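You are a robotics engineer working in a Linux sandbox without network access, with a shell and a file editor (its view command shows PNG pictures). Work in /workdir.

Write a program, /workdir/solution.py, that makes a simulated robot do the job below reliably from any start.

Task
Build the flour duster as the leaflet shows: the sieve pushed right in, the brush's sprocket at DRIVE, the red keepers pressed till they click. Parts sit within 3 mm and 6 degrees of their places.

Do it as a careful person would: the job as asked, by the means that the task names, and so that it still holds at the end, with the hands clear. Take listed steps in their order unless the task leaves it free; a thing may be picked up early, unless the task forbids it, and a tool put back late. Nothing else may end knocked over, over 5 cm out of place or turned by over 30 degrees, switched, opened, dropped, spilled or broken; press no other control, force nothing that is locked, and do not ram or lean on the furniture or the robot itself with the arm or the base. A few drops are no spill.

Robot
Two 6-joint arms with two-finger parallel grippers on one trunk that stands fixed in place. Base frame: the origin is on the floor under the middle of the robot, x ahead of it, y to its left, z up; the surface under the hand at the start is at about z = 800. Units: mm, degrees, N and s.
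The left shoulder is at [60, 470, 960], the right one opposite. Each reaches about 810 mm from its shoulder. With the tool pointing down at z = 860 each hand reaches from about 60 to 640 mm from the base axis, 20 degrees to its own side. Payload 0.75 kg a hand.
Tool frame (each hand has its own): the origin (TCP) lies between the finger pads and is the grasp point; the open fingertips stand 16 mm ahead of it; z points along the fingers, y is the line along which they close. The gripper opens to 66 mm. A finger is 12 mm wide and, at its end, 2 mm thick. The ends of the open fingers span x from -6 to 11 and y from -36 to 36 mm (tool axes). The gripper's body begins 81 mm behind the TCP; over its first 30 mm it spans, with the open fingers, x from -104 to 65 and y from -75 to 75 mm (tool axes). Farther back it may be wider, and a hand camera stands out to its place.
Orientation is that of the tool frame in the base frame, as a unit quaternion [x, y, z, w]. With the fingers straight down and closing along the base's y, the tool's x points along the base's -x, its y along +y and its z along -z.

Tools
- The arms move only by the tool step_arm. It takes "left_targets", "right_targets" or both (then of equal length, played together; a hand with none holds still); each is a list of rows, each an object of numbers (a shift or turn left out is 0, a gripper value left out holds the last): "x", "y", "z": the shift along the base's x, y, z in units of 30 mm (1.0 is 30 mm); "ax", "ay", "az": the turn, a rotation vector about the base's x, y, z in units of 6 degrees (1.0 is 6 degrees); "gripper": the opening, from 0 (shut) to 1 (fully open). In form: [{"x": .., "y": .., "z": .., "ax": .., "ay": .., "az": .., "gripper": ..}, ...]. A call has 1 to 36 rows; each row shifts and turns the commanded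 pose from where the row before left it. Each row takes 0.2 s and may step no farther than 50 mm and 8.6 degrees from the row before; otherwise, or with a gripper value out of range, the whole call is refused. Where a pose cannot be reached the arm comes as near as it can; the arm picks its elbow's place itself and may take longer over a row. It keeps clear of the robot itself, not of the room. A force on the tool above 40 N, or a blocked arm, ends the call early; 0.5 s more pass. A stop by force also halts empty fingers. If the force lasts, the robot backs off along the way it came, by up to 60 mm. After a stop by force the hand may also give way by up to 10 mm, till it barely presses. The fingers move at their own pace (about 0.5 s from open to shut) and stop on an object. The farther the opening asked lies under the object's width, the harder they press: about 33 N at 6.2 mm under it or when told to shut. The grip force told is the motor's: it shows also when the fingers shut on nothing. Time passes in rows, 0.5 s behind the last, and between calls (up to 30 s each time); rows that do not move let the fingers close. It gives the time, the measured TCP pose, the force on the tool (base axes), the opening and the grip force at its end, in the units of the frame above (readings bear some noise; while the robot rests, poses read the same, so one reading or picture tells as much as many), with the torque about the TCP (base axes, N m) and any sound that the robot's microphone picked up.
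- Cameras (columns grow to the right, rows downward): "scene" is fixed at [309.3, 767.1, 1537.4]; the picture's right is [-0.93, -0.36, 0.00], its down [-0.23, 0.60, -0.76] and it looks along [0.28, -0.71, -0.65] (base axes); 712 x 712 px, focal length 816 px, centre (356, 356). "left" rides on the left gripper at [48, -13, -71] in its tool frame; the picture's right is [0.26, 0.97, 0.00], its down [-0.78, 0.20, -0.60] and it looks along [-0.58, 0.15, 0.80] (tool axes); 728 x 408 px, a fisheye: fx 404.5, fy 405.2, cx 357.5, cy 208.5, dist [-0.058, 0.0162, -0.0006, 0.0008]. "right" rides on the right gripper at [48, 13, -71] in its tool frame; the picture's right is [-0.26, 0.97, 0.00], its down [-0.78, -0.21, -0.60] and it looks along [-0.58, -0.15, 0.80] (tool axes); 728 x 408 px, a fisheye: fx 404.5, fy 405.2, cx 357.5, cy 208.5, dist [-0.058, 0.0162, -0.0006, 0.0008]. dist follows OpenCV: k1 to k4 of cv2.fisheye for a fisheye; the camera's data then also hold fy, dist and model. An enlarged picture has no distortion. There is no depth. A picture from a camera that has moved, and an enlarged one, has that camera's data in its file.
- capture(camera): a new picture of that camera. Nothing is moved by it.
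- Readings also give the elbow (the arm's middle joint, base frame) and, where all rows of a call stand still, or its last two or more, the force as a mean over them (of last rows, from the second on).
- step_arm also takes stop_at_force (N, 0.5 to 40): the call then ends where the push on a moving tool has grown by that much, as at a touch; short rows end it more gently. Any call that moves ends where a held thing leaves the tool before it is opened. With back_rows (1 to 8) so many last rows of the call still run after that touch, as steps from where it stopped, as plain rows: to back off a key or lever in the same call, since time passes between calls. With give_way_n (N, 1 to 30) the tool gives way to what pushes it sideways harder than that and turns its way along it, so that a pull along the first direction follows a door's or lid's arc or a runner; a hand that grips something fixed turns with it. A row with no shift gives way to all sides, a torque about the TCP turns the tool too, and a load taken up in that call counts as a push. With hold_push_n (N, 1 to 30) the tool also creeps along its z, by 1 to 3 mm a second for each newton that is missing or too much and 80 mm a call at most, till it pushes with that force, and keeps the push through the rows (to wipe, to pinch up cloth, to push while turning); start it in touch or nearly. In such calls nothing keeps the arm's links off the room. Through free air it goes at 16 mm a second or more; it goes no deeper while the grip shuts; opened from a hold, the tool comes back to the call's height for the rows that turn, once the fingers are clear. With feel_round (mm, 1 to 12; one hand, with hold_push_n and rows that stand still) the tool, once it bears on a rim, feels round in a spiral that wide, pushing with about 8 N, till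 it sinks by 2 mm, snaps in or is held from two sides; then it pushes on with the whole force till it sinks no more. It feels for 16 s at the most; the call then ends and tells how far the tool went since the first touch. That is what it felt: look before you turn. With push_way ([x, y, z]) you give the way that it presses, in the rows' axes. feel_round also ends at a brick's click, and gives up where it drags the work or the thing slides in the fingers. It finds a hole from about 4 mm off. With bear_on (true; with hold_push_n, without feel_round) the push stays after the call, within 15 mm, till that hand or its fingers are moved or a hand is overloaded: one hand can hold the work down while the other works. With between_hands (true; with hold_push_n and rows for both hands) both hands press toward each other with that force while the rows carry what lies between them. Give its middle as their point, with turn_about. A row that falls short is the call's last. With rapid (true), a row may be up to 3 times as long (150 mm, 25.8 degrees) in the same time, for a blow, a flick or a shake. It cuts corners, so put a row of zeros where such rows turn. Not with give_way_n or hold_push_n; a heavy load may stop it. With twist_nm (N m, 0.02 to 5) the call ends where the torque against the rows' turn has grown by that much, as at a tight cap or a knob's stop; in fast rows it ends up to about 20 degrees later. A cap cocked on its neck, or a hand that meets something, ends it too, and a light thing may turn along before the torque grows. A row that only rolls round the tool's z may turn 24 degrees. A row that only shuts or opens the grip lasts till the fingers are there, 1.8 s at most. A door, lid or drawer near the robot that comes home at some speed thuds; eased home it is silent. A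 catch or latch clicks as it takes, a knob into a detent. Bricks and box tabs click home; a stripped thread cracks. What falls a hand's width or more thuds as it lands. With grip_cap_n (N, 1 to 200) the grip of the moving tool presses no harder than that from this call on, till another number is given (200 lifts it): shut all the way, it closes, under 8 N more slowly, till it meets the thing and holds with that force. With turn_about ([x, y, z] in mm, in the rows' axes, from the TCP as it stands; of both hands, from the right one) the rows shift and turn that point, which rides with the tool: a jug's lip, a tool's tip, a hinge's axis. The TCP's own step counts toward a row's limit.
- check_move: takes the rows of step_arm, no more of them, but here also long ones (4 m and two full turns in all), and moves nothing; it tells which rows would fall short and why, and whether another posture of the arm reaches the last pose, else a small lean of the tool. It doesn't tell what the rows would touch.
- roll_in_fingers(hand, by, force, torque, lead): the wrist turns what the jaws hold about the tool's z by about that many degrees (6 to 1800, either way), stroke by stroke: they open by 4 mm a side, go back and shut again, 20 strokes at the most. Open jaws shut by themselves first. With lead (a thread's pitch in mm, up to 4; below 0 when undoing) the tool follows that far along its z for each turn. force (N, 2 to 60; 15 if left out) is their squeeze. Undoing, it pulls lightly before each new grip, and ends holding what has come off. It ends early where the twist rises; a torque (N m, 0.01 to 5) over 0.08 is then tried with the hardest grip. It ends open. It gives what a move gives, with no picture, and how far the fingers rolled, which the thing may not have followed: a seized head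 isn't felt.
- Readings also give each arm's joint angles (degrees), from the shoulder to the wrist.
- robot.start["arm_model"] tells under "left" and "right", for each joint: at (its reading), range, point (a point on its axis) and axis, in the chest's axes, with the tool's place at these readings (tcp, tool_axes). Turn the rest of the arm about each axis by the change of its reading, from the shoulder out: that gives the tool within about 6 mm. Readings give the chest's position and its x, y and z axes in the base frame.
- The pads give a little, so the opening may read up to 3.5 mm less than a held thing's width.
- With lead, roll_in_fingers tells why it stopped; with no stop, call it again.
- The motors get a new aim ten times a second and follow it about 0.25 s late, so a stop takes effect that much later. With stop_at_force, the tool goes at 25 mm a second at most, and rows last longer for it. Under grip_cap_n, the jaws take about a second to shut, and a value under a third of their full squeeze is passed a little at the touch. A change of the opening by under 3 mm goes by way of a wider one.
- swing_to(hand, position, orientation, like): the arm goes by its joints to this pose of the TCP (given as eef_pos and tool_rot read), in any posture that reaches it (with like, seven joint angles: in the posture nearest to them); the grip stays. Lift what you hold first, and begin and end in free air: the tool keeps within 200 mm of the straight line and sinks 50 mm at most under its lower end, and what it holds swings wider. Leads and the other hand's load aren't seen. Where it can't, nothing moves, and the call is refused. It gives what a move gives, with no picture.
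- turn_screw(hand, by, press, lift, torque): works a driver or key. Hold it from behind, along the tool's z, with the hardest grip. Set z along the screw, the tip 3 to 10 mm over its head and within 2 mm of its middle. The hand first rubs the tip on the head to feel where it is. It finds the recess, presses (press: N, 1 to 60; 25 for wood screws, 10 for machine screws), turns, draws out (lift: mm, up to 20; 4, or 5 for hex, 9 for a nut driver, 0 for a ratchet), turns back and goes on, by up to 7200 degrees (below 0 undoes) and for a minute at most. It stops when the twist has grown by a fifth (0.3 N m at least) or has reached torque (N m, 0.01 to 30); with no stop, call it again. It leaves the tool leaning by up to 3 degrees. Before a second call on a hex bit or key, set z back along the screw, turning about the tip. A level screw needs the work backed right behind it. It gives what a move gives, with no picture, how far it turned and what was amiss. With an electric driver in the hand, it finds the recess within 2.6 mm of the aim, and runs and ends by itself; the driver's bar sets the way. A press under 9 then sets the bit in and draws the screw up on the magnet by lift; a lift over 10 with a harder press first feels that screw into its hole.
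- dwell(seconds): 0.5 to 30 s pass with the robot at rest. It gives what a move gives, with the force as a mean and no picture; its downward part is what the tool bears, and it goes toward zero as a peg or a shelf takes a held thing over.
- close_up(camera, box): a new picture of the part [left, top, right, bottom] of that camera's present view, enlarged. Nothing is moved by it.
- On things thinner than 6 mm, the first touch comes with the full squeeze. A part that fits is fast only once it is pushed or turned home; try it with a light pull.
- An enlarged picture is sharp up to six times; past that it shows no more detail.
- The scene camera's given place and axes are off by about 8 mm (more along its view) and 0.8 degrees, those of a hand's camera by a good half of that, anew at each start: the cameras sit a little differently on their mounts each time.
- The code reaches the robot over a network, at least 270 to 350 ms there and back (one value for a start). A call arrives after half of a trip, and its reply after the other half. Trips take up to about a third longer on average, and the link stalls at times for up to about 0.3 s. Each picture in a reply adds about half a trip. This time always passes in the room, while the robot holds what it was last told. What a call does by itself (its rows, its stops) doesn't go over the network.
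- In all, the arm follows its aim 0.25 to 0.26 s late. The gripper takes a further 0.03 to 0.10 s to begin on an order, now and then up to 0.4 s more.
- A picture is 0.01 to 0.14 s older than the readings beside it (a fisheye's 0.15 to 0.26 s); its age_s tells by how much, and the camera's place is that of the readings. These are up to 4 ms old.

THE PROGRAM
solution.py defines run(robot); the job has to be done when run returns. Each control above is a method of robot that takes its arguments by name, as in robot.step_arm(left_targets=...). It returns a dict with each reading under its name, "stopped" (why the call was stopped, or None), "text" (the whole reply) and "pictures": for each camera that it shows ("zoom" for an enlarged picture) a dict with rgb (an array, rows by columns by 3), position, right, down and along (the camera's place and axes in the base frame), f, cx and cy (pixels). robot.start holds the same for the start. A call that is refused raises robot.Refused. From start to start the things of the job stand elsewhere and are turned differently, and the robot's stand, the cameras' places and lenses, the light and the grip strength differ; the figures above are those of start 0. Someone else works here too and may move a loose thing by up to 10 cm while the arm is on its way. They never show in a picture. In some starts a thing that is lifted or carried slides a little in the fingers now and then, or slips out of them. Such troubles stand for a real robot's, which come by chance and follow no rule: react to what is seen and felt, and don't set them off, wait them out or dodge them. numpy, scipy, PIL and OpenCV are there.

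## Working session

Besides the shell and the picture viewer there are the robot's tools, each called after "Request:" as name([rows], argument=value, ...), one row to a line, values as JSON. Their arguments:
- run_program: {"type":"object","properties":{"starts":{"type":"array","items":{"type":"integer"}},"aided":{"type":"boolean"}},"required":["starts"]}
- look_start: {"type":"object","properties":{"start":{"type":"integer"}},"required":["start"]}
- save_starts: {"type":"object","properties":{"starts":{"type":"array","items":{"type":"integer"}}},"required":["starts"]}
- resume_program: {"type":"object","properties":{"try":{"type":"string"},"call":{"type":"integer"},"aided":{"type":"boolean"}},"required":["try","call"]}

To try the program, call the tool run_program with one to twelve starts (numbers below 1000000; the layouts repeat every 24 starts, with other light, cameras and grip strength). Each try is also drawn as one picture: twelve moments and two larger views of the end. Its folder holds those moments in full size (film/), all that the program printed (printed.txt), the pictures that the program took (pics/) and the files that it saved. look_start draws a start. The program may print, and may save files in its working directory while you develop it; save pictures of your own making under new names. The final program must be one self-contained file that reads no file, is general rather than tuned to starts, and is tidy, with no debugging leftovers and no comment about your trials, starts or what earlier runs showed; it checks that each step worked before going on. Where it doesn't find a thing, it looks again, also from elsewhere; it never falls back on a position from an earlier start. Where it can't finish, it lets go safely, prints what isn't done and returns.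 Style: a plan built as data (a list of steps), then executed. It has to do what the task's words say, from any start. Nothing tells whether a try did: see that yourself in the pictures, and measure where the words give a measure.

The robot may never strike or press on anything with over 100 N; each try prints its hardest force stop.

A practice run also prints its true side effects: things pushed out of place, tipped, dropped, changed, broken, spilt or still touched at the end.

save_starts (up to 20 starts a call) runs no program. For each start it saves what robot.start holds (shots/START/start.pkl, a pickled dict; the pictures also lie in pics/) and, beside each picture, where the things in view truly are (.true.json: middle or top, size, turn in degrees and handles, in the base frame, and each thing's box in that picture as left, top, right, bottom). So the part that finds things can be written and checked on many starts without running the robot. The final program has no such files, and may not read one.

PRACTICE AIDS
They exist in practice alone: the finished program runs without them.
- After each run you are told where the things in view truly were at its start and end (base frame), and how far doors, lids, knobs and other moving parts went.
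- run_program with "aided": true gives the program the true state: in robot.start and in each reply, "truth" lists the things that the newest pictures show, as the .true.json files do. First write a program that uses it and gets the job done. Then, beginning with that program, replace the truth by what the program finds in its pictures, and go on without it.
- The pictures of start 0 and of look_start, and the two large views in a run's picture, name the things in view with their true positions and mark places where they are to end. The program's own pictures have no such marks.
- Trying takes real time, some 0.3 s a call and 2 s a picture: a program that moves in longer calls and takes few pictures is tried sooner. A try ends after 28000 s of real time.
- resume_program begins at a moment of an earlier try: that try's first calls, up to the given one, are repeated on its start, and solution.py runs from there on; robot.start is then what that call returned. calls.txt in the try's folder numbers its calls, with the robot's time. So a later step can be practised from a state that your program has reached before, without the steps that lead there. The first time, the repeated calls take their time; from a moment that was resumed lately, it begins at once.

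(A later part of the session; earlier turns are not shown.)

```bash
cd /workdir; cat src/c_vision.py src/g_main.py
```

```text
from b_models import *
# ---------------------------------------------------------------- pictures and model fitting


def ramp(value, low, high):
    return np.clip((value - low) / (high - low), 0, 1)


class Picture:
    """A picture with its lens, its camera's pose and what stands in front of it."""

    def __init__(self, data, camera):
        self.rgb, self.camera = np.asarray(data['rgb']), camera
        self.focal = np.array([data['f'], data.get('fy', data['f'])], float)
        self.centre = np.array([data['cx'], data['cy']], float)
        self.fisheye = data['dist'] if data.get('model') == 'fisheye' else None
        self.size = np.array(self.rgb.shape[1::-1])
        self.tone = cv2.GaussianBlur(np.sqrt(self.rgb.astype(np.float32) + 10) * 16, (0, 0), 0.8)
        self.covered = np.zeros(self.rgb.shape[:2], np.uint8)
        self.masks, self.hiders = {}, []

    def bent(self, angle):
        return angle * np.polyval([*self.fisheye[::-1], 1], angle * angle)

    def pixels(self, points):
        """Where points given in the camera's axes appear."""
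        if self.fisheye is None:
            scale = 1 / np.maximum(points[..., 2:], 1e-3)
        else:
            aside = np.linalg.norm(points[..., :2], axis=-1, keepdims=True) + 1e-9
            scale = self.bent(np.arctan2(aside, points[..., 2:])) / aside
        return self.centre + self.focal * points[..., :2] * scale

    def project(self, points):
        return self.pixels(apply(inverse(self.camera), points))

    def rays(self, pixels):
        """The directions of pixels in the base frame."""
        flat_on = (np.asarray(pixels, float) - self.centre) / self.focal
        if self.fisheye is not None:
            aside = np.linalg.norm(flat_on, axis=-1, keepdims=True) + 1e-9
            angles = np.linspace(0, 1.5, 150)
            flat_on = flat_on / aside * np.tan(np.interp(aside, self.bent(angles), angles))
        return unit(np.concatenate([flat_on, np.ones_like(flat_on[..., :1])], -1)) @ self.camera[:3, :3].T

    def on_plane(self, pixels, height):
        rays, eye = self.rays(pixels), self.camera[:3, 3]
        return eye + rays * (height - eye[2]) / np.minimum(rays[..., 2:], -1e-3)

    def shows(self, pixels, border=3):
        inside = ((pixels > border) & (pixels < self.size - border)).all(-1)
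        at = np.clip(pixels, 0, self.size - 1).astype(int)
        return inside & (self.covered[at[..., 1], at[..., 0]] == 0)

    def scale(self, place):
        """Pixels to the millimetre at a place."""
        return self.focal[0] / max(apply(inverse(self.camera), place)[2] if self.fisheye is None
                                   else norm(place - self.camera[:3, 3]), 20)

    def paint(self, canvas, pieces, T, shrink=1.0, origin=0):
        seen = inverse(self.camera) @ T
        for piece in pieces:
            points = apply(seen, piece)
            if points[:, 2].min() > 1:
                outline = np.clip((self.pixels(points) * shrink - origin - 0.5) * 8, -1e5, 1e5).astype(np.int32)
                cv2.fillConvexPoly(canvas, cv2.convexHull(outline), 1, shift=3)
        return canvas

    def cover(self, pieces, T, border=4):
        """Marks the part of the picture that these pieces hide."""
        area = self.paint(np.zeros_like(self.covered), pieces, T)
        self.covered |= cv2.dilate(area, np.ones((2 * border + 1,) * 2, np.uint8))

    def mask(self, colour):
        """How much each pixel looks like the colour, from 0 to 1."""
        if colour not in self.masks:
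            r, g, b = cv2.split(cv2.GaussianBlur(self.rgb.astype(np.float32), (0, 0), 0.8) + 12)
            low, high = np.minimum(np.minimum(r, g), b), np.maximum(np.maximum(r, g), b)
            full_blue = b + 2 * np.maximum(b - 245, 0)
            self.masks[colour] = {
                'red': lambda: ramp(r / np.maximum(g, b), 1.3, 1.7) * ramp(r, 60, 85),
                'blue': lambda: ramp(full_blue / r, 1.35, 1.7) * ramp(full_blue / g, 1.15, 1.35) * ramp(b, 45, 70),
                'tan': lambda: np.maximum(ramp(np.minimum(r, g), 250, 260), ramp(r / b, 1.15, 1.3) * ramp(r / g, 0.88, 0.96)
                                          * ramp(g / b, 1.05, 1.15) * ramp(r, 60, 90)),
                'gold': lambda: ramp(r / b, 1.6, 2.1) * ramp(g / b, 1.3, 1.6) * ramp(r / g, 0.95, 1.05),
                'green': lambda: ramp(g / r, 1.25, 1.5) * ramp(g / b, 1.03, 1.15) * ramp(b / r, 0.85, 1.0) * ramp(g, 45, 65),
                'white': lambda: ramp(low / high, 0.62, 0.78) * ramp(low, 75, 125) * ramp(g / r, 1.3, 1.15),
            }[colour]().astype(np.float32)
        return self.masks[colour]


def sample(image, pixels):
    at = (pixels - 0.5).astype(np.float32)
    return cv2.remap(image, at[..., 0], at[..., 1], cv2.INTER_LINEAR, borderMode=cv2.BORDER_REPLICATE)


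def outline(solid, picture, T, most):
    """The solid's edge points that the picture shows: their numbers, pixels and normals."""
    eye, seen = picture.camera[:3, 3], inverse(picture.camera) @ T
    points = apply(seen, solid.points)
    within = (points[:, 2] > 10) & picture.shows(picture.pixels(points))
    index = thinned(solid.edges_seen(apply(inverse(T), eye), 2 * most, within), most)
    for other, place in picture.hiders:
        index = index[~other.hides(apply(inverse(place) @ T, solid.points[index]), apply(inverse(place), eye), 0.3)]
    pixels = picture.pixels(apply(seen, solid.points[index]))
    along = unit(picture.pixels(apply(seen, solid.points[index] + 0.1 * solid.along[index])) - pixels)
    return index, pixels, along[:, ::-1] * (-1, 1)


def edges_near(solid, picture, index, pixels, normals, reach, keep=5):
    """For each edge point, the offsets and strengths of the picture's edges along its normal."""
    steps = np.arange(-int(reach) - 2, int(reach) + 3)
    line = pixels[:, None] + normals[:, None] * steps[:, None]
    along = normals[:, None, ::-1] * (-1, 1)
    tones = np.array([sample(picture.tone, line + aside * along) for aside in (-3, -1, 1, 3)])
    slopes = (tones[:, :, 2:] - tones[:, :, :-2]) / 3.5
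    mean = slopes.mean(0)
    slope = np.sqrt(np.einsum('nsc,nsc->ns', mean, mean))
    uneven = np.sqrt(np.einsum('ansc,ansc->ns', slopes - mean, slopes - mean) / 4)
    before, here, after = slope[:, :-2], slope[:, 1:-1], slope[:, 2:]
    strength = np.where((here > before) & (here >= after), np.maximum(here - uneven[:, 1:-1] - 0.4, 0), 0)
    strength = strength / (strength + np.float32(3)) * picture.shows(line[:, 2:-2], 0)
    for colour in set(solid.colours) - {None}:
        rows = np.array([c == colour for c in solid.colours])[solid.owner[index]]
        if rows.any():
            like = sample(picture.mask(colour), line[rows])
            strength[rows] *= 0.1 + 0.9 * np.maximum(like[:, :-4], like[:, 4:])
    offset = steps[2:-2] + 0.5 * (before - after) / np.minimum(before - 2 * here + after, -1e-6)
    best = np.argsort(-strength, 1)[:, :keep]
    return np.take_along_axis(np.clip(offset, -reach - 1, reach + 1), best, 1), np.take_along_axis(strength, best, 1)


def fit(solid, picture, T, doubt, about, tries=24, seed=0):
    """Lays the solid's edges on the picture's. T is right within doubt: three shifts along the axes
    of about and three turns round them. Gives the pose and how well the edges match."""
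    doubt, chance, moved = np.array(doubt, float), np.random.default_rng(seed), np.zeros(6)
    held = inverse(about) @ T
    for share in (1, 0.5, 0.2, 0, 0):
        index, pixels, normals = outline(solid, picture, T, 300 if share else 600)
        if len(index) < 15:
            return T, 0.0
        nudged = [picture.project(apply(nudge(about, moved + step) @ held, solid.points[index])) for step in np.eye(6) / 100]
        J = ((np.array(nudged) - pixels) * normals).sum(2).T * 100
        fine = max(0.7, 0.22 * picture.scale(apply(T, solid.middle)))
        spread = share * np.sqrt(np.mean((J * doubt) ** 2) * 6)
        offset, strength = edges_near(solid, picture, index, pixels, normals, min(2 * spread + 4 * fine, 70))
        steps = chance.normal(size=(tries if share else 1, 6)) * doubt * share * 0.8
        steps[0] = 0
        for width in np.geomspace(max(spread / 3, 1.5 * fine), max(spread / 12, fine), 9 if share else 4):
            miss = (offset - (steps @ J.T)[..., None]).astype(np.float32) / np.float32(width)
            match = strength * np.exp(-0.5 * np.minimum(miss * miss, 60))
            belief = match / (match.sum(2, keepdims=True) + 0.15) * (40 / len(index) / width ** 2)
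            normal = (J.T * belief.sum(2)[:, None]) @ J + np.diag(doubt ** -2.0)
            pull = (belief * offset).sum(2) @ J - moved / doubt ** 2
            steps = np.linalg.solve(normal, pull[..., None])[..., 0]
        scores = match.max(2).mean(1) - 0.002 * (((steps + moved) / doubt) ** 2).sum(1)
        moved = moved + steps[scores.argmax()]
        T = nudge(about, moved) @ held
    return T, float(scores.max())


def best_of(fits):
    return max(fits, key=lambda found: found[1])


def close_fit(solid, picture, T, doubt, about):
    return best_of(fit(solid, picture, T, doubt, about, 36, seed) for seed in range(3))


def free_fit(solid, picture, T, doubt, rounds=4):
    """Fits again from the best pose so far till the match grows no better. doubt: mm across
    and along the view, degrees round the axes across it and round the view."""
    score = -1.0
    for seed in range(rounds):
        middle = apply(T, solid.middle)
        ray = unit(middle - picture.camera[:3, 3])
        across = unit(np.cross(picture.camera[:3, 1], ray))
        about = pose(np.array([across, np.cross(ray, across), ray]).T, middle)
        other, match = fit(solid, picture, T, np.array(doubt)[[0, 0, 1, 2, 2, 3]], about, 36 if seed else 24, seed)
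        gain = match - score
        if gain > 0:
            T, score = other, match
        if gain < 0.01:
            break
    return T, score


def search(part, picture, place, span, rotations):
    """Slides the part, in each of these rotations, over the picture within span of a place.
    Gives (score, pose) for each rotation, best first."""
    solid, eye = part.solid, picture.camera[:3, 3]
    shrink = min(1.0, 30 / solid.radius / picture.scale(place))
    slide = int(span * picture.scale(place) * shrink) + 1
    half = 48 + slide
    origin = picture.project(place) * shrink - half

    def window(image, border):
        blurred = cv2.GaussianBlur(image, (0, 0), 0.45 / shrink)
        return cv2.warpAffine(blurred, np.c_[np.eye(2) * shrink, shrink / 2 - 0.5 - origin], (2 * half,) * 2,
                              borderMode=border)

    free = window((picture.covered == 0).astype(np.float32), cv2.BORDER_CONSTANT)
    tone = window(picture.tone, cv2.BORDER_REPLICATE)
    dx, dy = cv2.Sobel(tone, -1, 1, 0) / 8, cv2.Sobel(tone, -1, 0, 1) / 8
    slopes = np.array([np.linalg.norm(dx * np.cos(a) + dy * np.sin(a), axis=2) for a in np.arange(8) * np.pi / 8])
    maps = [cv2.GaussianBlur(np.maximum(s - 0.8 * t, 0) / (s + 8) * free, (0, 0), 0.8)
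            for s, t in zip(slopes, np.roll(slopes, 4, 0))]
    maps = np.lib.stride_tricks.sliding_window_view(np.array(maps, np.float32), (2 * slide + 1,) * 2, (1, 2))
    if part.colour:
        colour = (window(picture.mask(part.colour), cv2.BORDER_REPLICATE) - 0.5) * free
    found = []
    for R in rotations:
        T = pose(R, place - R @ solid.middle)
        index = solid.edges_seen(apply(inverse(T), eye), 150)
        points = apply(T, solid.points[index])
        pixels = picture.project(points)
        along = picture.project(points + solid.along[index] @ R.T) - pixels
        way = np.round(np.arctan2(along[:, 1], along[:, 0]) / np.pi * 8 + 4).astype(int) % 8
        at = np.clip(pixels * shrink - origin - slide, 0, 95).astype(int)
        scores = maps[way, at[:, 1], at[:, 0]].mean(0)
        if part.colour:
            area = picture.paint(np.zeros((96, 96), np.uint8), part.coloured[part.colour], T, shrink, origin + slide)
            ring = cv2.dilate(area, np.ones((7, 7), np.uint8)) - area
            kernel = (area / max(area.sum(), 1) - ring / max(ring.sum(), 1)).astype(np.float32)
            scores = scores + 0.6 * cv2.matchTemplate(colour, kernel, cv2.TM_CCORR)
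        row, column = np.unravel_index(scores.argmax(), scores.shape)
        middle = picture.on_plane(picture.project(place) + (np.array([column, row]) - slide) / shrink, place[2])
        found.append((float(scores.max()), pose(R, middle - R @ solid.middle)))
    return sorted(found, key=lambda f: -f[0])


def colour_match(part, picture, T, name):
    """One of the part's colours within its outline less that just outside, from -1 to 1."""
    shrink = min(1.0, 60 / part.solid.radius / picture.scale(T[:3, 3]))
    size = tuple((picture.size * shrink).astype(int))
    area = picture.paint(np.zeros(size[::-1], np.uint8), part.coloured[name], T, shrink)
    ring = cv2.dilate(area, np.ones((9, 9), np.uint8)) - area
    free = cv2.resize(picture.covered, size, interpolation=cv2.INTER_NEAREST) == 0
    colour = cv2.resize(picture.mask(name), size, interpolation=cv2.INTER_AREA)
    inside, outside = colour[(area > 0) & free], colour[(ring > 0) & free]
    return float(inside.mean() - outside.mean()) if len(inside) > 0.2 * area.sum() and len(outside) else 0.0


def rating(part, picture, T, edges):
    """How well the picture bears out a pose; a part that is really there gets about 1.5 to 2."""
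    if part.colour is None:
        return edges / 0.29
    return edges / 0.6 + sum(colour_match(part, picture, T, name) * (1.05 if name == part.colour else 0.5)
                             for name in part.coloured)


def share_shown(solid, picture, T):
    """How much of the solid's outline is neither hidden nor out of the picture."""
    whole = solid.edges_seen(apply(inverse(T), picture.camera[:3, 3]), len(solid.points))
    return len(outline(solid, picture, T, len(solid.points))[0]) / max(len(whole), 1)


def track(part, picture, T, doubt, rounds=3):
    """The rating and pose of a part that is known to be near T."""
    T, edges = free_fit(part.solid, picture, T, doubt, rounds)
    return rating(part, picture, T, edges), T


def recognise(part, picture, place, span):
    """The rating and pose of a part that lies within span of a place, whichever way round."""
    small = part.solid.radius < 50
    rough, fine = ((1.5, 8, 7, 7), (1, 4, 4, 4)) if small else ((4, 14, 4, 4), (2, 6, 2, 2))
    guesses = search(part, picture, place, span, part.rotations)[:6 if small else 3]
    best = max((track(part, picture, T, rough, 1) for _, T in guesses), key=first)
    best = track(part, picture, best[1], fine)
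    for _ in range(2):
        rivals = [track(part, picture, best[1] @ other, fine, 2) for other in part.lookalikes]
        best, last = max([best] + rivals, key=lambda found: found[0] + 0.06 * found[1][2, 2]), best
        if best is last:
            break
    return best


def blobs(part, picture):
    """Places on the table where the picture shows about as much of the part's colour as the part has."""
    mask = picture.mask(part.colour) * (picture.covered == 0)
    if part.colour == 'white':
        grey = cv2.GaussianBlur(picture.rgb.min(2), (0, 0), 0.8)
        mask = mask * (cv2.morphologyEx(grey, cv2.MORPH_TOPHAT, np.ones((41, 41), np.uint8)) > 45)
    mask = cv2.morphologyEx((mask > 0.4).astype(np.uint8), cv2.MORPH_CLOSE, np.ones((3, 3), np.uint8))
    _, _, stats, middles = cv2.connectedComponentsWithStats(mask)
    found = []
    for area, middle in zip(stats[1:, cv2.CC_STAT_AREA], middles[1:]):
        place = picture.on_plane(middle + 0.5, TABLE + 20)
        odd = abs(np.log(area / picture.scale(place) ** 2 / part.area))
        if odd < 1.3 and 200 < place[0] < 830 and abs(place[1]) < 620:
            found.append((odd, place))
    return [place for _, place in sorted(found, key=first)]


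def boards_in(picture):
    """The poses of the green boards."""
    mask = cv2.morphologyEx((picture.mask('green') > 0.5).astype(np.uint8), cv2.MORPH_OPEN, np.ones((3, 3), np.uint8))
    points = picture.on_plane(np.argwhere(mask)[:, ::-1] + 0.5, TABLE + 5)[:, :2]
    points = points[(points[:, 0] > 350) & (points[:, 0] < 900) & (np.abs(points[:, 1]) < 600)]
    found = []
    while len(points) > 2000:
        best = (0,)
        for yaw in np.arange(0, 90, 1.5):
            R = rot(Z * yaw)[:2, :2]
            turned = points @ R
            origin = turned.min(0) - 140
            cells = ((turned - origin) / 3).astype(int)
            counts = np.zeros(cells.max(0) + 48, np.float32)
            np.add.at(counts, tuple(cells.T), 1)
            inside = sum(cv2.boxFilter(counts, -1, (side, side), normalize=False) for side in (83, 87, 91))
            at = np.unravel_index(inside.argmax(), inside.shape)
            best = max(best, (inside[at], yaw, *(R @ (origin + 3 * np.array(at) + 1.5))))
        T = flat(best[2], best[3], TABLE, best[1])
        taken = np.abs((points - T[:2, 3]) @ T[:2, :2]).max(1) < 150
        if taken.sum() / picture.scale(T[:3, 3]) ** 2 < 10000:
            break
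        found.append(T)
        points = points[~taken]
    return found


def table_in(picture):
    """The pose of the table's near right corner, from the bright rim round its dark top, if that is seen."""
    grey = picture.tone.mean(2)

    def rim(yaw, inward, offsets, stretch):
        points = offsets[:, None, None] * inward + stretch[:, None] * (X + Y - inward) + Z * TABLE
        pixels = picture.project(points @ rot(Z * yaw).T)
        tones = np.lib.stride_tricks.sliding_window_view(sample(grey, pixels), 18, 0)
        contrast = (ramp(tones[..., 0] - tones[..., 3:].max(-1), 0, 30) * picture.shows(pixels[:-17])).mean(1)
        return contrast.max(), offsets[np.flatnonzero(contrast >= 0.75 * contrast.max())[-1]]

    (near, x), yaw = max((rim(yaw, X, np.arange(130, 400, 2.5), np.arange(-450, 450, 6)), yaw)
                         for yaw in np.arange(-12, 12, 0.3))
    right, y = rim(yaw, Y, np.arange(-720, -400, 2.5), np.arange(x, x + 560, 6))
    return turn(Z, yaw) @ shift(x, y, TABLE) if min(near, right) > 0.1 else None
from f_skills import *
# ---------------------------------------------------------------- the plan

SIEVE_IN = Fitting(SIEVE, shift(0, -23.7, 29.5), -Y, (0, -92, 10), (0, -75, 6), [(0, -71, -1.5), (0, -42, -1.5)],
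                   (0, 3, -0.5), (1.3, 4, 1.3), 10, 1)
BEARINGS_IN = [Fitting(BEARING, shift(x, 0, 42.3), Z, (-x / 4, 0, 100), Z * 50, [Z * 32], Z * -4, (0.4, 0.4, 4), 6, 0)
               for x in (-94, 94)]
BRUSH_IN = Fitting(BRUSH, shift(0, 0, 56.3), Z, Z * 62, Z * 35.5, [], Z * 32, (0.7, 2, 3.5), 4, 2)
KEEPERS_IN = [Fitting(KEEPER, shift(x, 0, 60.5), Z, (-x / 4, 0, 82), Z * 32, [Z * 14], Z * -5, (0.4, 0.4, 4), 6, 0)
              for x in (-94, 94)]
LID_ON = Fitting(LID, shift(0, 0, 80), Z, Z * 38, Z * 20, [Z * 9], Z * 0, (0.7, 0.6, 5), 12, 2)
FITTINGS = [SIEVE_IN, *BEARINGS_IN, BRUSH_IN, *KEEPERS_IN, LID_ON]

PLAN = [
    ('align the left camera', lambda job: job.align_camera(job.left)),
    ('align the right camera', lambda job: job.align_camera(job.right)),
    ('measure the arms', lambda job: job.measure_arms()),
    ('find the parts', lambda job: job.find_parts()),
    ('bring the trough within reach', lambda job: job.bring_trough()),
    ('push the sieve in', lambda job: job.fit(SIEVE_IN)),
    ('seat the bearing opposite DRIVE', lambda job: job.fit(BEARINGS_IN[0])),
    ('seat the bearing at DRIVE', lambda job: job.fit(BEARINGS_IN[1])),
    ('lay the brush in', lambda job: job.fit(BRUSH_IN)),
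    ('click in the keeper opposite DRIVE', lambda job: job.fit(KEEPERS_IN[0])),
    ('click in the keeper at DRIVE', lambda job: job.fit(KEEPERS_IN[1])),
    ('check that the sieve is still right in', lambda job: job.fit(SIEVE_IN)),
    ('put the lid on', lambda job: job.secure(KEEPERS_IN, LID_ON)),
    ('take the hands away', lambda job: job.stand_clear()),
]


def carry_out(job, name, step, tries=12):
    for _ in range(tries):
        try:
            step(job)
            return True
        except TROUBLES as trouble:
            print('%s: %s' % (name, trouble))
            job.recover()
    return False


def run(robot):
    job = Builder(robot, FITTINGS)
    for done, (name, step) in enumerate(PLAN):
        if not carry_out(job, name, step):
            job.give_up()
            print('Not done: ' + ', '.join(name for name, _ in PLAN[done:]))
            return
    print('The flour duster is built.')
```

```bash
cd /workdir; cat src/e_world.py
```

```text
from d_arm import *
# ---------------------------------------------------------------- what is where, and how the hands get there

SURE = 1.3


class Thing:
    """A part on the table. seat is its pose in the trough once it is fitted."""

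    def __init__(self, name, part):
        self.name, self.part, self.pose, self.seat, self.latched = name, part, None, None, False
        self.misses, self.rested = collections.Counter(), []

    def cost(self, grip):
        """How unwelcome a grip is, the more so where its like has missed before."""
        return grip.cost + 6 * self.misses[grip.width]

    def near(self, T, distance, angle):
        return any(np.less(gap(self.pose @ twin, T), (distance, angle)).all() for twin in self.part.twins)

    @property
    def middle(self):
        return apply(self.pose, self.part.solid.middle)

    @property
    def solid(self):
        return self.part.solid, self.pose


def around(place, radius):
    return place + radius * np.vstack([np.eye(3), -np.eye(3), unit(box(-1, 1, -1, 1, -1, 1))])


class World:
    def __init__(self, robot):
        self.link = Link(robot)
        self.scene = SceneCamera(self.link)
        self.arms = self.left, self.right = Arm(self.link, 'left', 1), Arm(self.link, 'right', -1)
        self.trough = Thing('trough', TROUGH)
        self.things = [self.trough] + [Thing(name, part) for name, part in (
            ('lid', LID), ('sieve', SIEVE), ('brush', BRUSH), ('keeper', KEEPER), ('keeper', KEEPER),
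            ('bearing', BEARING), ('bearing', BEARING))]
        self.boards, self.fence, self.fingertips, self.front, self.room = [], [], {}, None, None

    # ---- room to move

    def other(self, arm):
        return self.right if arm is self.left else self.left

    def loose(self, *but):
        """The things that are known and in no hand."""
        return [thing for thing in self.things if thing.pose is not None and thing not in but
                and all(arm.load is not thing for arm in self.arms)]

    def obstacles(self, *but):
        return [thing.solid for thing in self.loose(*but)] + [(BOARD, T) for T in self.boards]

    def inset(self, points):
        """How far points lie in from the table's near edge."""
        return (points[..., :2] - self.room[:2, 3]) @ self.room[:2, 0] + 10

    def free_at(self, points, solids):
        """How far points lie from these solids, seen from above."""
        def cells(places):
            return np.clip((places[..., :2] + 1000) / 4, 0, 499).astype(np.int32)

        free = np.ones((500, 500), np.uint8)
        for solid, T in solids:
            for piece in solid.pieces:
                cv2.fillConvexPoly(free, cv2.convexHull(cells(apply(T, piece))), 0)
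        at = cells(points)
        return 4 * cv2.distanceTransform(free, cv2.DIST_L2, 5)[at[..., 1], at[..., 0]]

    def put(self, thing, T):
        """Notes where a thing is; what is fitted goes with the trough."""
        thing.pose = T
        if thing is self.trough:
            self.front = -T[:3, 1]
            for fitted in self.things:
                if fitted.seat is not None:
                    fitted.pose = T @ fitted.seat

    def sweep(self, arm, start, goal, opening, detour):
        """Tool poses on the way to a goal by the joints, swung in by a detour and out as far as it takes to pass
        the other arm."""
        begin, end, other = arm.backward(start, 0), arm.backward(goal), self.other(arm)
        distance, angle = gap(start, goal)
        ranked = []
        for swing in (0, 8, 16, 26, 38):
            rows = int(max(distance / 33, angle / 7, np.abs(end - begin).max() / 8) + abs(swing - detour) / 2) + 1
            course = np.linspace(begin, end, 2 * rows + 1)
            bulge = np.minimum(4 * (0.5 - np.abs(np.linspace(-0.5, 0.5, len(course)))), 1)
            course[:, 0] += arm.sign * (swing - detour) * bulge
            poses = [arm.forward(q) for q in course]
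            nearby = other.bulk(other.tcp) + self.fence * (swing > detour)
            crowding = np.mean([22 - max(clearance(arm.bulk(T, opening), nearby, 22), 0) for T in poses])
            ranked.append((crowding + swing / 100, poses))
            if crowding == 0 or distance < 60 and angle < 20:
                break
        return min(ranked, key=first)[1]

    def crowds_fence(self, solids):
        """By how much a hand comes too near the stores. Its load may droop in the fingers."""
        drooped = [(solid, shift(z=-0.4 * solid.radius) @ T) for solid, T in solids[3:]]
        return 18 - max(clearance(slimmed(solids) + drooped, self.fence, 18), -2)

    def crossings(self, arm, start, goal, opening):
        """Ways across that pass over the parts, the plainest and lowest first, as (cost, poses)."""
        corners = corners_of(arm.solids(np.eye(4), opening))
        obstacles = [thing.solid for thing in self.loose()] + [(BOARD_WITH_RESTS, T) for T in self.boards]
        for detour in (0, 8, 16, 26):
            sweep = self.sweep(arm, start, goal, opening, detour)
            for height in (18, 45, 62, 85, 110, 135, 170)[gap(start, goal)[0] > 60:]:
                lifts = [max(TABLE + height - apply(T, corners)[:, 2].min(), 0) for T in sweep]
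                path = [arm.forward(arm.backward(shift(z=up) @ T, 21 + min(up / 6, 13))) for up, T in zip(lifts, sweep)]
                if height == 170 or all(clearance(arm.solids(T, opening), obstacles, 12) >= 12 for T in path):
                    yield height / 40 + detour / 6, path

    def route(self, arm, start, goal, opening):
        """The easiest way to a pose that keeps clear of everything: up, across and down."""
        ranked = []
        for cost, path in self.crossings(arm, start, goal, opening):
            tight = [self.crowds_fence(arm.solids(T, opening)) for T in path]
            ranked.append((cost + max(tight) + 3 * np.mean(tight), path))
            if max(tight) <= 0:
                break
        path = min(ranked, key=first)[1]
        rise = straight([start, path[0]], 25) + [path[0]] if gap(start, path[0])[0] > 3 else []
        fall = [path[-1]] + straight([path[-1], goal], 20) if gap(path[-1], goal)[0] > 3 else []
        return rise + path[2::2] + fall

    def gets_past(self, arm, goal):
        """Whether a free hand gets to a pose, and home from there, past the other arm with its load."""
        other = self.other(arm)
        busy = other.bulk(other.tcp)
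        least = min(clearance(arm.bulk(arm.tcp, WIDE), busy) - 3, 12)
        return not other.load or all(clearance(arm.bulk(T, WIDE), busy) >= least
                                     for ends in ((arm.tcp, goal), (goal, arm.home)) for T in self.route(arm, *ends, WIDE))

    def travel(self, arm, goal, opening=None, beside_other=False):
        if not beside_other:
            self.park(self.other(arm))
        arm.follow(self.route(arm, arm.tcp, goal, max(opening or 0, arm.width)), opening)

    def park(self, arm):
        if gap(arm.tcp, arm.home)[0] > 40 and not arm.load:
            self.travel(arm, arm.home, beside_other=True)

    def stand_clear(self):
        for arm in self.arms:
            self.park(arm)

    def viewpoints(self, thing, arms, place=None, distance=None, turn_by=50):
        """Tool poses from which a hand's camera sees the thing, the nearest and easiest first, as (arm, pose)."""
        place = thing.middle if place is None else place
        distance = distance or 150 + 1.05 * thing.part.solid.radius
        ranked = []
        for arm, farther in itertools.product(arms, (0, 90, 180)):
            lens = arm.fix @ arm.lens.camera
            target = lens[:3, 3] + (distance + farther) * unit(lens[:3, 2] - 0.22 * lens[:3, 1])
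            azimuths = heading(place - arm.shoulder) + np.arange(-turn_by, turn_by + 1, 25)
            rotations = [aimed(*angles) for angles in itertools.product(azimuths, (-10, 5, 20, 35), (-45, 0, 45))]
            poses = np.array([pose(R, place - R @ target) for R in rotations])
            costs = arm.strain(poses) + np.linalg.norm(poses[:, :3, 3] - arm.tcp[:3, 3], axis=1) / 300 + farther / 9
            costs += np.abs(poses[:, 2, :3] @ unit(target - lens[:3, 3]) + 0.77) * 6
            ranked += [(cost, arm, T) for cost, T in zip(costs, poses) if cost < np.inf and T[0, 3] > 200]
        hiders = [other.solid for other in self.loose(thing) if thing.seat is None or other is not self.trough]
        for _, arm, T in sorted(ranked, key=first):
            eye, other = apply(T, arm.lens.camera[:3, 3]), self.other(arm)
            busy = other.bulk(other.tcp if other.load else other.home)
            hidden = any(solid.hides(apply(inverse(S), [place]), apply(inverse(S), eye), 6)[0]
                         for solid, S in (busy[2:3] if thing is self.trough else hiders))
            if (not hidden and corners_of(arm.solids(T))[:, 2].min() > TABLE + 35
                    and clearance(arm.solids(T, WIDE), self.obstacles() + self.fence, 25) >= 25
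                    and clearance(arm.bulk(T, WIDE), busy, 35) >= 35):
                yield arm, T

    # ---- seeing

    def picture(self, camera, points, *of):
        """A picture of some things, in which the hands and the other things count as hiding them."""
        picture = camera.zoom(points)
        picture.hiders = [thing.solid for thing in self.loose(*of)
                          if angle_between(thing.middle - camera.eye, points.mean(0) - camera.eye) < 50]
        for arm in self.arms:
            if arm is camera or gap(arm.tcp, arm.home)[0] > 40:
                picture.hiders += [entry for entry in arm.solids()[:3 if arm.load in of else 4] if entry[0] is not PALM]
            if arm is camera and arm.load not in of:
                for solid, T in arm.solids()[:2]:
                    picture.cover(solid.pieces[:1], T)
        return picture

    def spot(self, thing, camera, place, span):
        """Looks for a thing within span of a place. Gives the rating and the pose."""
        picture = self.picture(camera, around(place, thing.part.solid.radius * 0.9 + span), thing)
        score, T = recognise(thing.part, picture, place, span)
        if thing.part in SMALL:
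            score *= ramp(share_shown(thing.part.solid, picture, T), 0.3, 0.9)
        return score, thing.part.tidy(T)

    def grounded(self, part, T, eye):
        """A pose seen from afar, slid along the view till the part rests on the table or on a board."""
        ray = T[:3, 3] - eye
        on_board = any(np.abs(apply(inverse(board), T[:3, 3])[:2]).max() < 131 for board in self.boards)
        return pose(None, ray * (TABLE + 8 * on_board - apply(T, part.solid.corners)[:, 2].min()) / ray[2]) @ T

    def overviews(self):
        """The scene camera, then the hand cameras from above the table."""
        self.stand_clear()
        yield self.scene
        for y, x, tilt in ((200, 330, 0), (-200, 330, 0), (-380, 400, 5), (400, 400, 5), (60, 300, -20), (380, 270, -25),
                           (-300, 270, -25), (130, 480, 10), (-130, 480, 10)):
            arm = self.left if y > 0 else self.right
            if not arm.load:
                self.travel(arm, pose(aimed(0, tilt), (x, y, 1050)))
                yield arm

    def leads(self, thing, picture):
        """Places in a picture where the thing may be, the likeliest first."""
        part = thing.part
        if part is TROUGH:
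            places = [np.array([x, y, TABLE + 46.0]) for x in (420, 540, 660) for y in (-120, 0, 120)]
            found = [search(part, picture, place, 70, part.rotations[:30])[0] for place in places
                     if picture.shows(picture.project(place))]
        else:
            taken = [picture.project(other.middle) for other in self.loose() if other.part is part]
            found = [search(part, picture, place, 50 if part.solid.radius > 50 else 10, part.rotations[::2])[0]
                     for place in blobs(part, picture)[:12]
                     if all(norm(picture.project(place) - at) > 18 * picture.scale(place) for at in taken)]
        return [apply(T, part.solid.middle) for _, T in sorted(found, key=first, reverse=True)[:3]]

    def survey(self, things):
        """Finds those of these things whose place is not known."""
        cameras = self.overviews()
        while missing := [thing for thing in things if thing.pose is None]:
            camera = next(cameras, None)
            if camera is None:
                raise Setback('the %s is nowhere to be seen' % missing[0].name)
            picture = camera.whole()
            for thing in missing:
                for place in self.leads(thing, picture):
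                    score, T = self.spot(thing, camera, place, 0.25 * thing.part.solid.radius + 8)
                    T = self.stood(T, camera.eye) if thing is self.trough else self.grounded(thing.part, T, camera.eye)
                    if score > SURE and all(norm(T[:3, 3] - other.pose[:3, 3]) > 20
                                            for other in self.loose() if other.part is thing.part):
                        self.put(thing, T)
                        break

    def examine(self, thing):
        """Takes a close look at a thing with a hand's camera; if it is gone, it is sought anew."""
        for _ in range(3):
            self.survey([thing])
            tried = []
            for arm, T in self.viewpoints(thing, [arm for arm in self.arms if not arm.load]):
                if all(gap(T, earlier)[1] > 35 for earlier in tried) and self.gets_past(arm, T):
                    tried.append(T)
                    self.travel(arm, T, WIDE)
                    score, found = self.spot(thing, arm, thing.middle, 30)
                    if score > SURE or score > 0.9 and thing.near(found, 12, 5):
                        return self.put(thing, self.stood(found, arm.eye) if thing is self.trough else found)
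                    if len(tried) == 2 or score < 0.9:
                        break
            thing.pose = None
        raise Setback('the %s cannot be made out' % thing.name)

    def stood(self, T, eye):
        """The trough's pose level on the table, its front on the side where it is known to be."""
        ray = apply(T, TROUGH.solid.middle) - eye
        middle = eye + ray * (TABLE + TROUGH.solid.middle[2] - eye[2]) / ray[2]
        T = flat(middle[0], middle[1], TABLE, heading(T[:, 0]))
        return T @ HALF_TURN if self.front is not None and T[:3, 1] @ self.front > 0 else T

    # ---- calibration

    def align_camera(self, arm):
        """Measures where a hand's camera sits, from its open fingers seen against the wall."""
        for tilt in (62, 75, 50):
            self.travel(arm, pose(aimed(0, tilt), (380, 200 * arm.sign, 1080)), WIDE, beside_other=True)
            picture = arm.zoom(apply(arm.tcp, FINGER_EDGES.points))
            T, _ = best_of(free_fit(FINGER_EDGES, picture, arm.tcp @ shift(*offset), (5, 6, 0.1, 0.1))
                           for offset in [(0, 0, 0), *box(-9, 9, -9, 9, -9, 9)])
            T, score = free_fit(FINGER_EDGES, picture, pose(arm.tcp[:3, :3], T[:3, 3]), (3, 3, 0.3, 0.3))
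            if score > 0.5:
                arm.fix = inverse(T) @ arm.tcp @ arm.fix
                self.fingertips[arm.name] = apply(inverse(arm.fix), PAD)
                return
        raise Setback('the %s fingers cannot be made out' % arm.name)

    def measure_arms(self):
        """Looks at the trough from many sides to learn how far joints and cameras are off.
        A view that disagrees with the others is left out. The views vote on which end is which."""
        self.survey([self.trough])
        sightings, votes = [], []

        def note(camera, span):
            score, T = self.spot(self.trough, camera, self.trough.middle, span)
            if score > 1.15:
                votes.append(gap(T, self.trough.pose)[1] < 90)
                seen = inverse(camera.carrier @ camera.fix) @ (T if votes[-1] else T @ HALF_TURN)
                sightings.append((camera, camera.joints, seen))
                if self.calibrate(sightings) > 2:
                    sightings[:] = min(itertools.combinations(sightings, len(sightings) - 1), key=self.calibrate)
                    self.calibrate(sightings)
            return sum(source is camera for source, _, _ in sightings)

        note(self.scene, 30)
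        for arm in self.arms:
            easy = (T for _, T in self.viewpoints(self.trough, [arm], turn_by=75) if arm.strain(T) < 5)
            views = list(itertools.islice(easy, 36))
            if not views:
                raise Setback('the %s hand finds no place to look from' % arm.name)
            joints, taken, good = arm.backward(np.array(views)) * (2, 1, 1, 1, 1, 0.5), [0], 0
            while good < 4 and len(taken) < 9:
                self.travel(arm, views[taken[-1]])
                good = note(arm, 40 if good else 70)
                taken.append(np.linalg.norm(joints[:, None] - joints[taken], axis=2).min(1).argmax())
            if good < 4 or self.calibrate(sightings) > 2:
                self.trough.pose = None
                raise Setback('the views of the trough disagree')
        if np.mean(votes) < 0.5:
            self.put(self.trough, self.trough.pose @ HALF_TURN)

    def calibrate(self, sightings):
        """Chooses the joint offsets, the cameras' fixes and the trough's pose that explain the
        sightings best. Gives the misfit that is left, in standard errors."""
        cameras, start = [*self.arms, self.scene], self.trough.pose
        doubts = np.r_[np.tile([1.5, 0.4, 0.4, 3, 1.5, 2.5], 2), np.tile([5, 5, 5, 0.25, 0.25, 0.25], 2),
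                       10, 10, 18, 0.8, 0.8, 0.8, 200, 200, 30]

        def misfits(values):
            values = values * doubts
            self.left.offsets, self.right.offsets = values[:6], values[6:12]
            for camera, fix in zip(cameras, values[12:30].reshape(3, 6)):
                camera.fix = nudge(np.eye(4), fix)
            self.put(self.trough, start @ flat(*values[30:32], 0, values[32]))
            rows = []
            for camera, joints, seen in sightings:
                carrier = camera.carrier if joints is None else camera.forward(joints + camera.offsets)
                expected = inverse(carrier @ camera.fix) @ self.trough.pose
                ray = apply(seen, TROUGH.solid.middle) - camera.lens.camera[:3, 3]
                miss = apply(expected, TROUGH.solid.middle) - apply(seen, TROUGH.solid.middle)
                depth = miss @ unit(ray)
                rows.append(np.r_[(miss - depth * unit(ray)) / (0.001 * norm(ray)), depth / (0.004 * norm(ray)),
                                  rotvec(inverse(seen) @ expected) / 0.25])
            rows += [(apply(arm.fix, self.fingertips[arm.name]) - PAD) / 0.15 for arm in self.arms]
            return np.concatenate(rows)

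        def all_misfits(values):
            return np.r_[misfits(values), values]

        values = least_squares(all_misfits, np.zeros(33), max_nfev=6).x
        values = least_squares(all_misfits, values, loss='soft_l1', f_scale=1.5, max_nfev=10).x
        return float(np.sqrt(np.mean(misfits(values) ** 2)))

    def find_parts(self):
        """Finds the boards, all parts and the table's corner, by which the stores on the table go."""
        self.stand_clear()
        self.room = table_in(self.scene.whole())
        for y in (-320, -390):
            if self.room is None:
                self.travel(self.right, pose(aimed(0, -25), (270, y, 1050)))
                self.room = table_in(self.right.whole())
        for camera in self.overviews():
            seen = boards_in(camera.whole())
            self.boards += [T for T in seen if all(gap(T, known)[0] > 150 for known in self.boards)]
            if len(self.boards) > 1:
                break
        else:
            raise Setback('the boards are nowhere to be seen')
        if self.room is None:
            self.room = shift(*max(self.boards, key=lambda T: T[1, 3])[:3, 3] - LEFT_BOARD)
        self.fence = [(STORES, self.room)]
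        self.survey(self.things)
```

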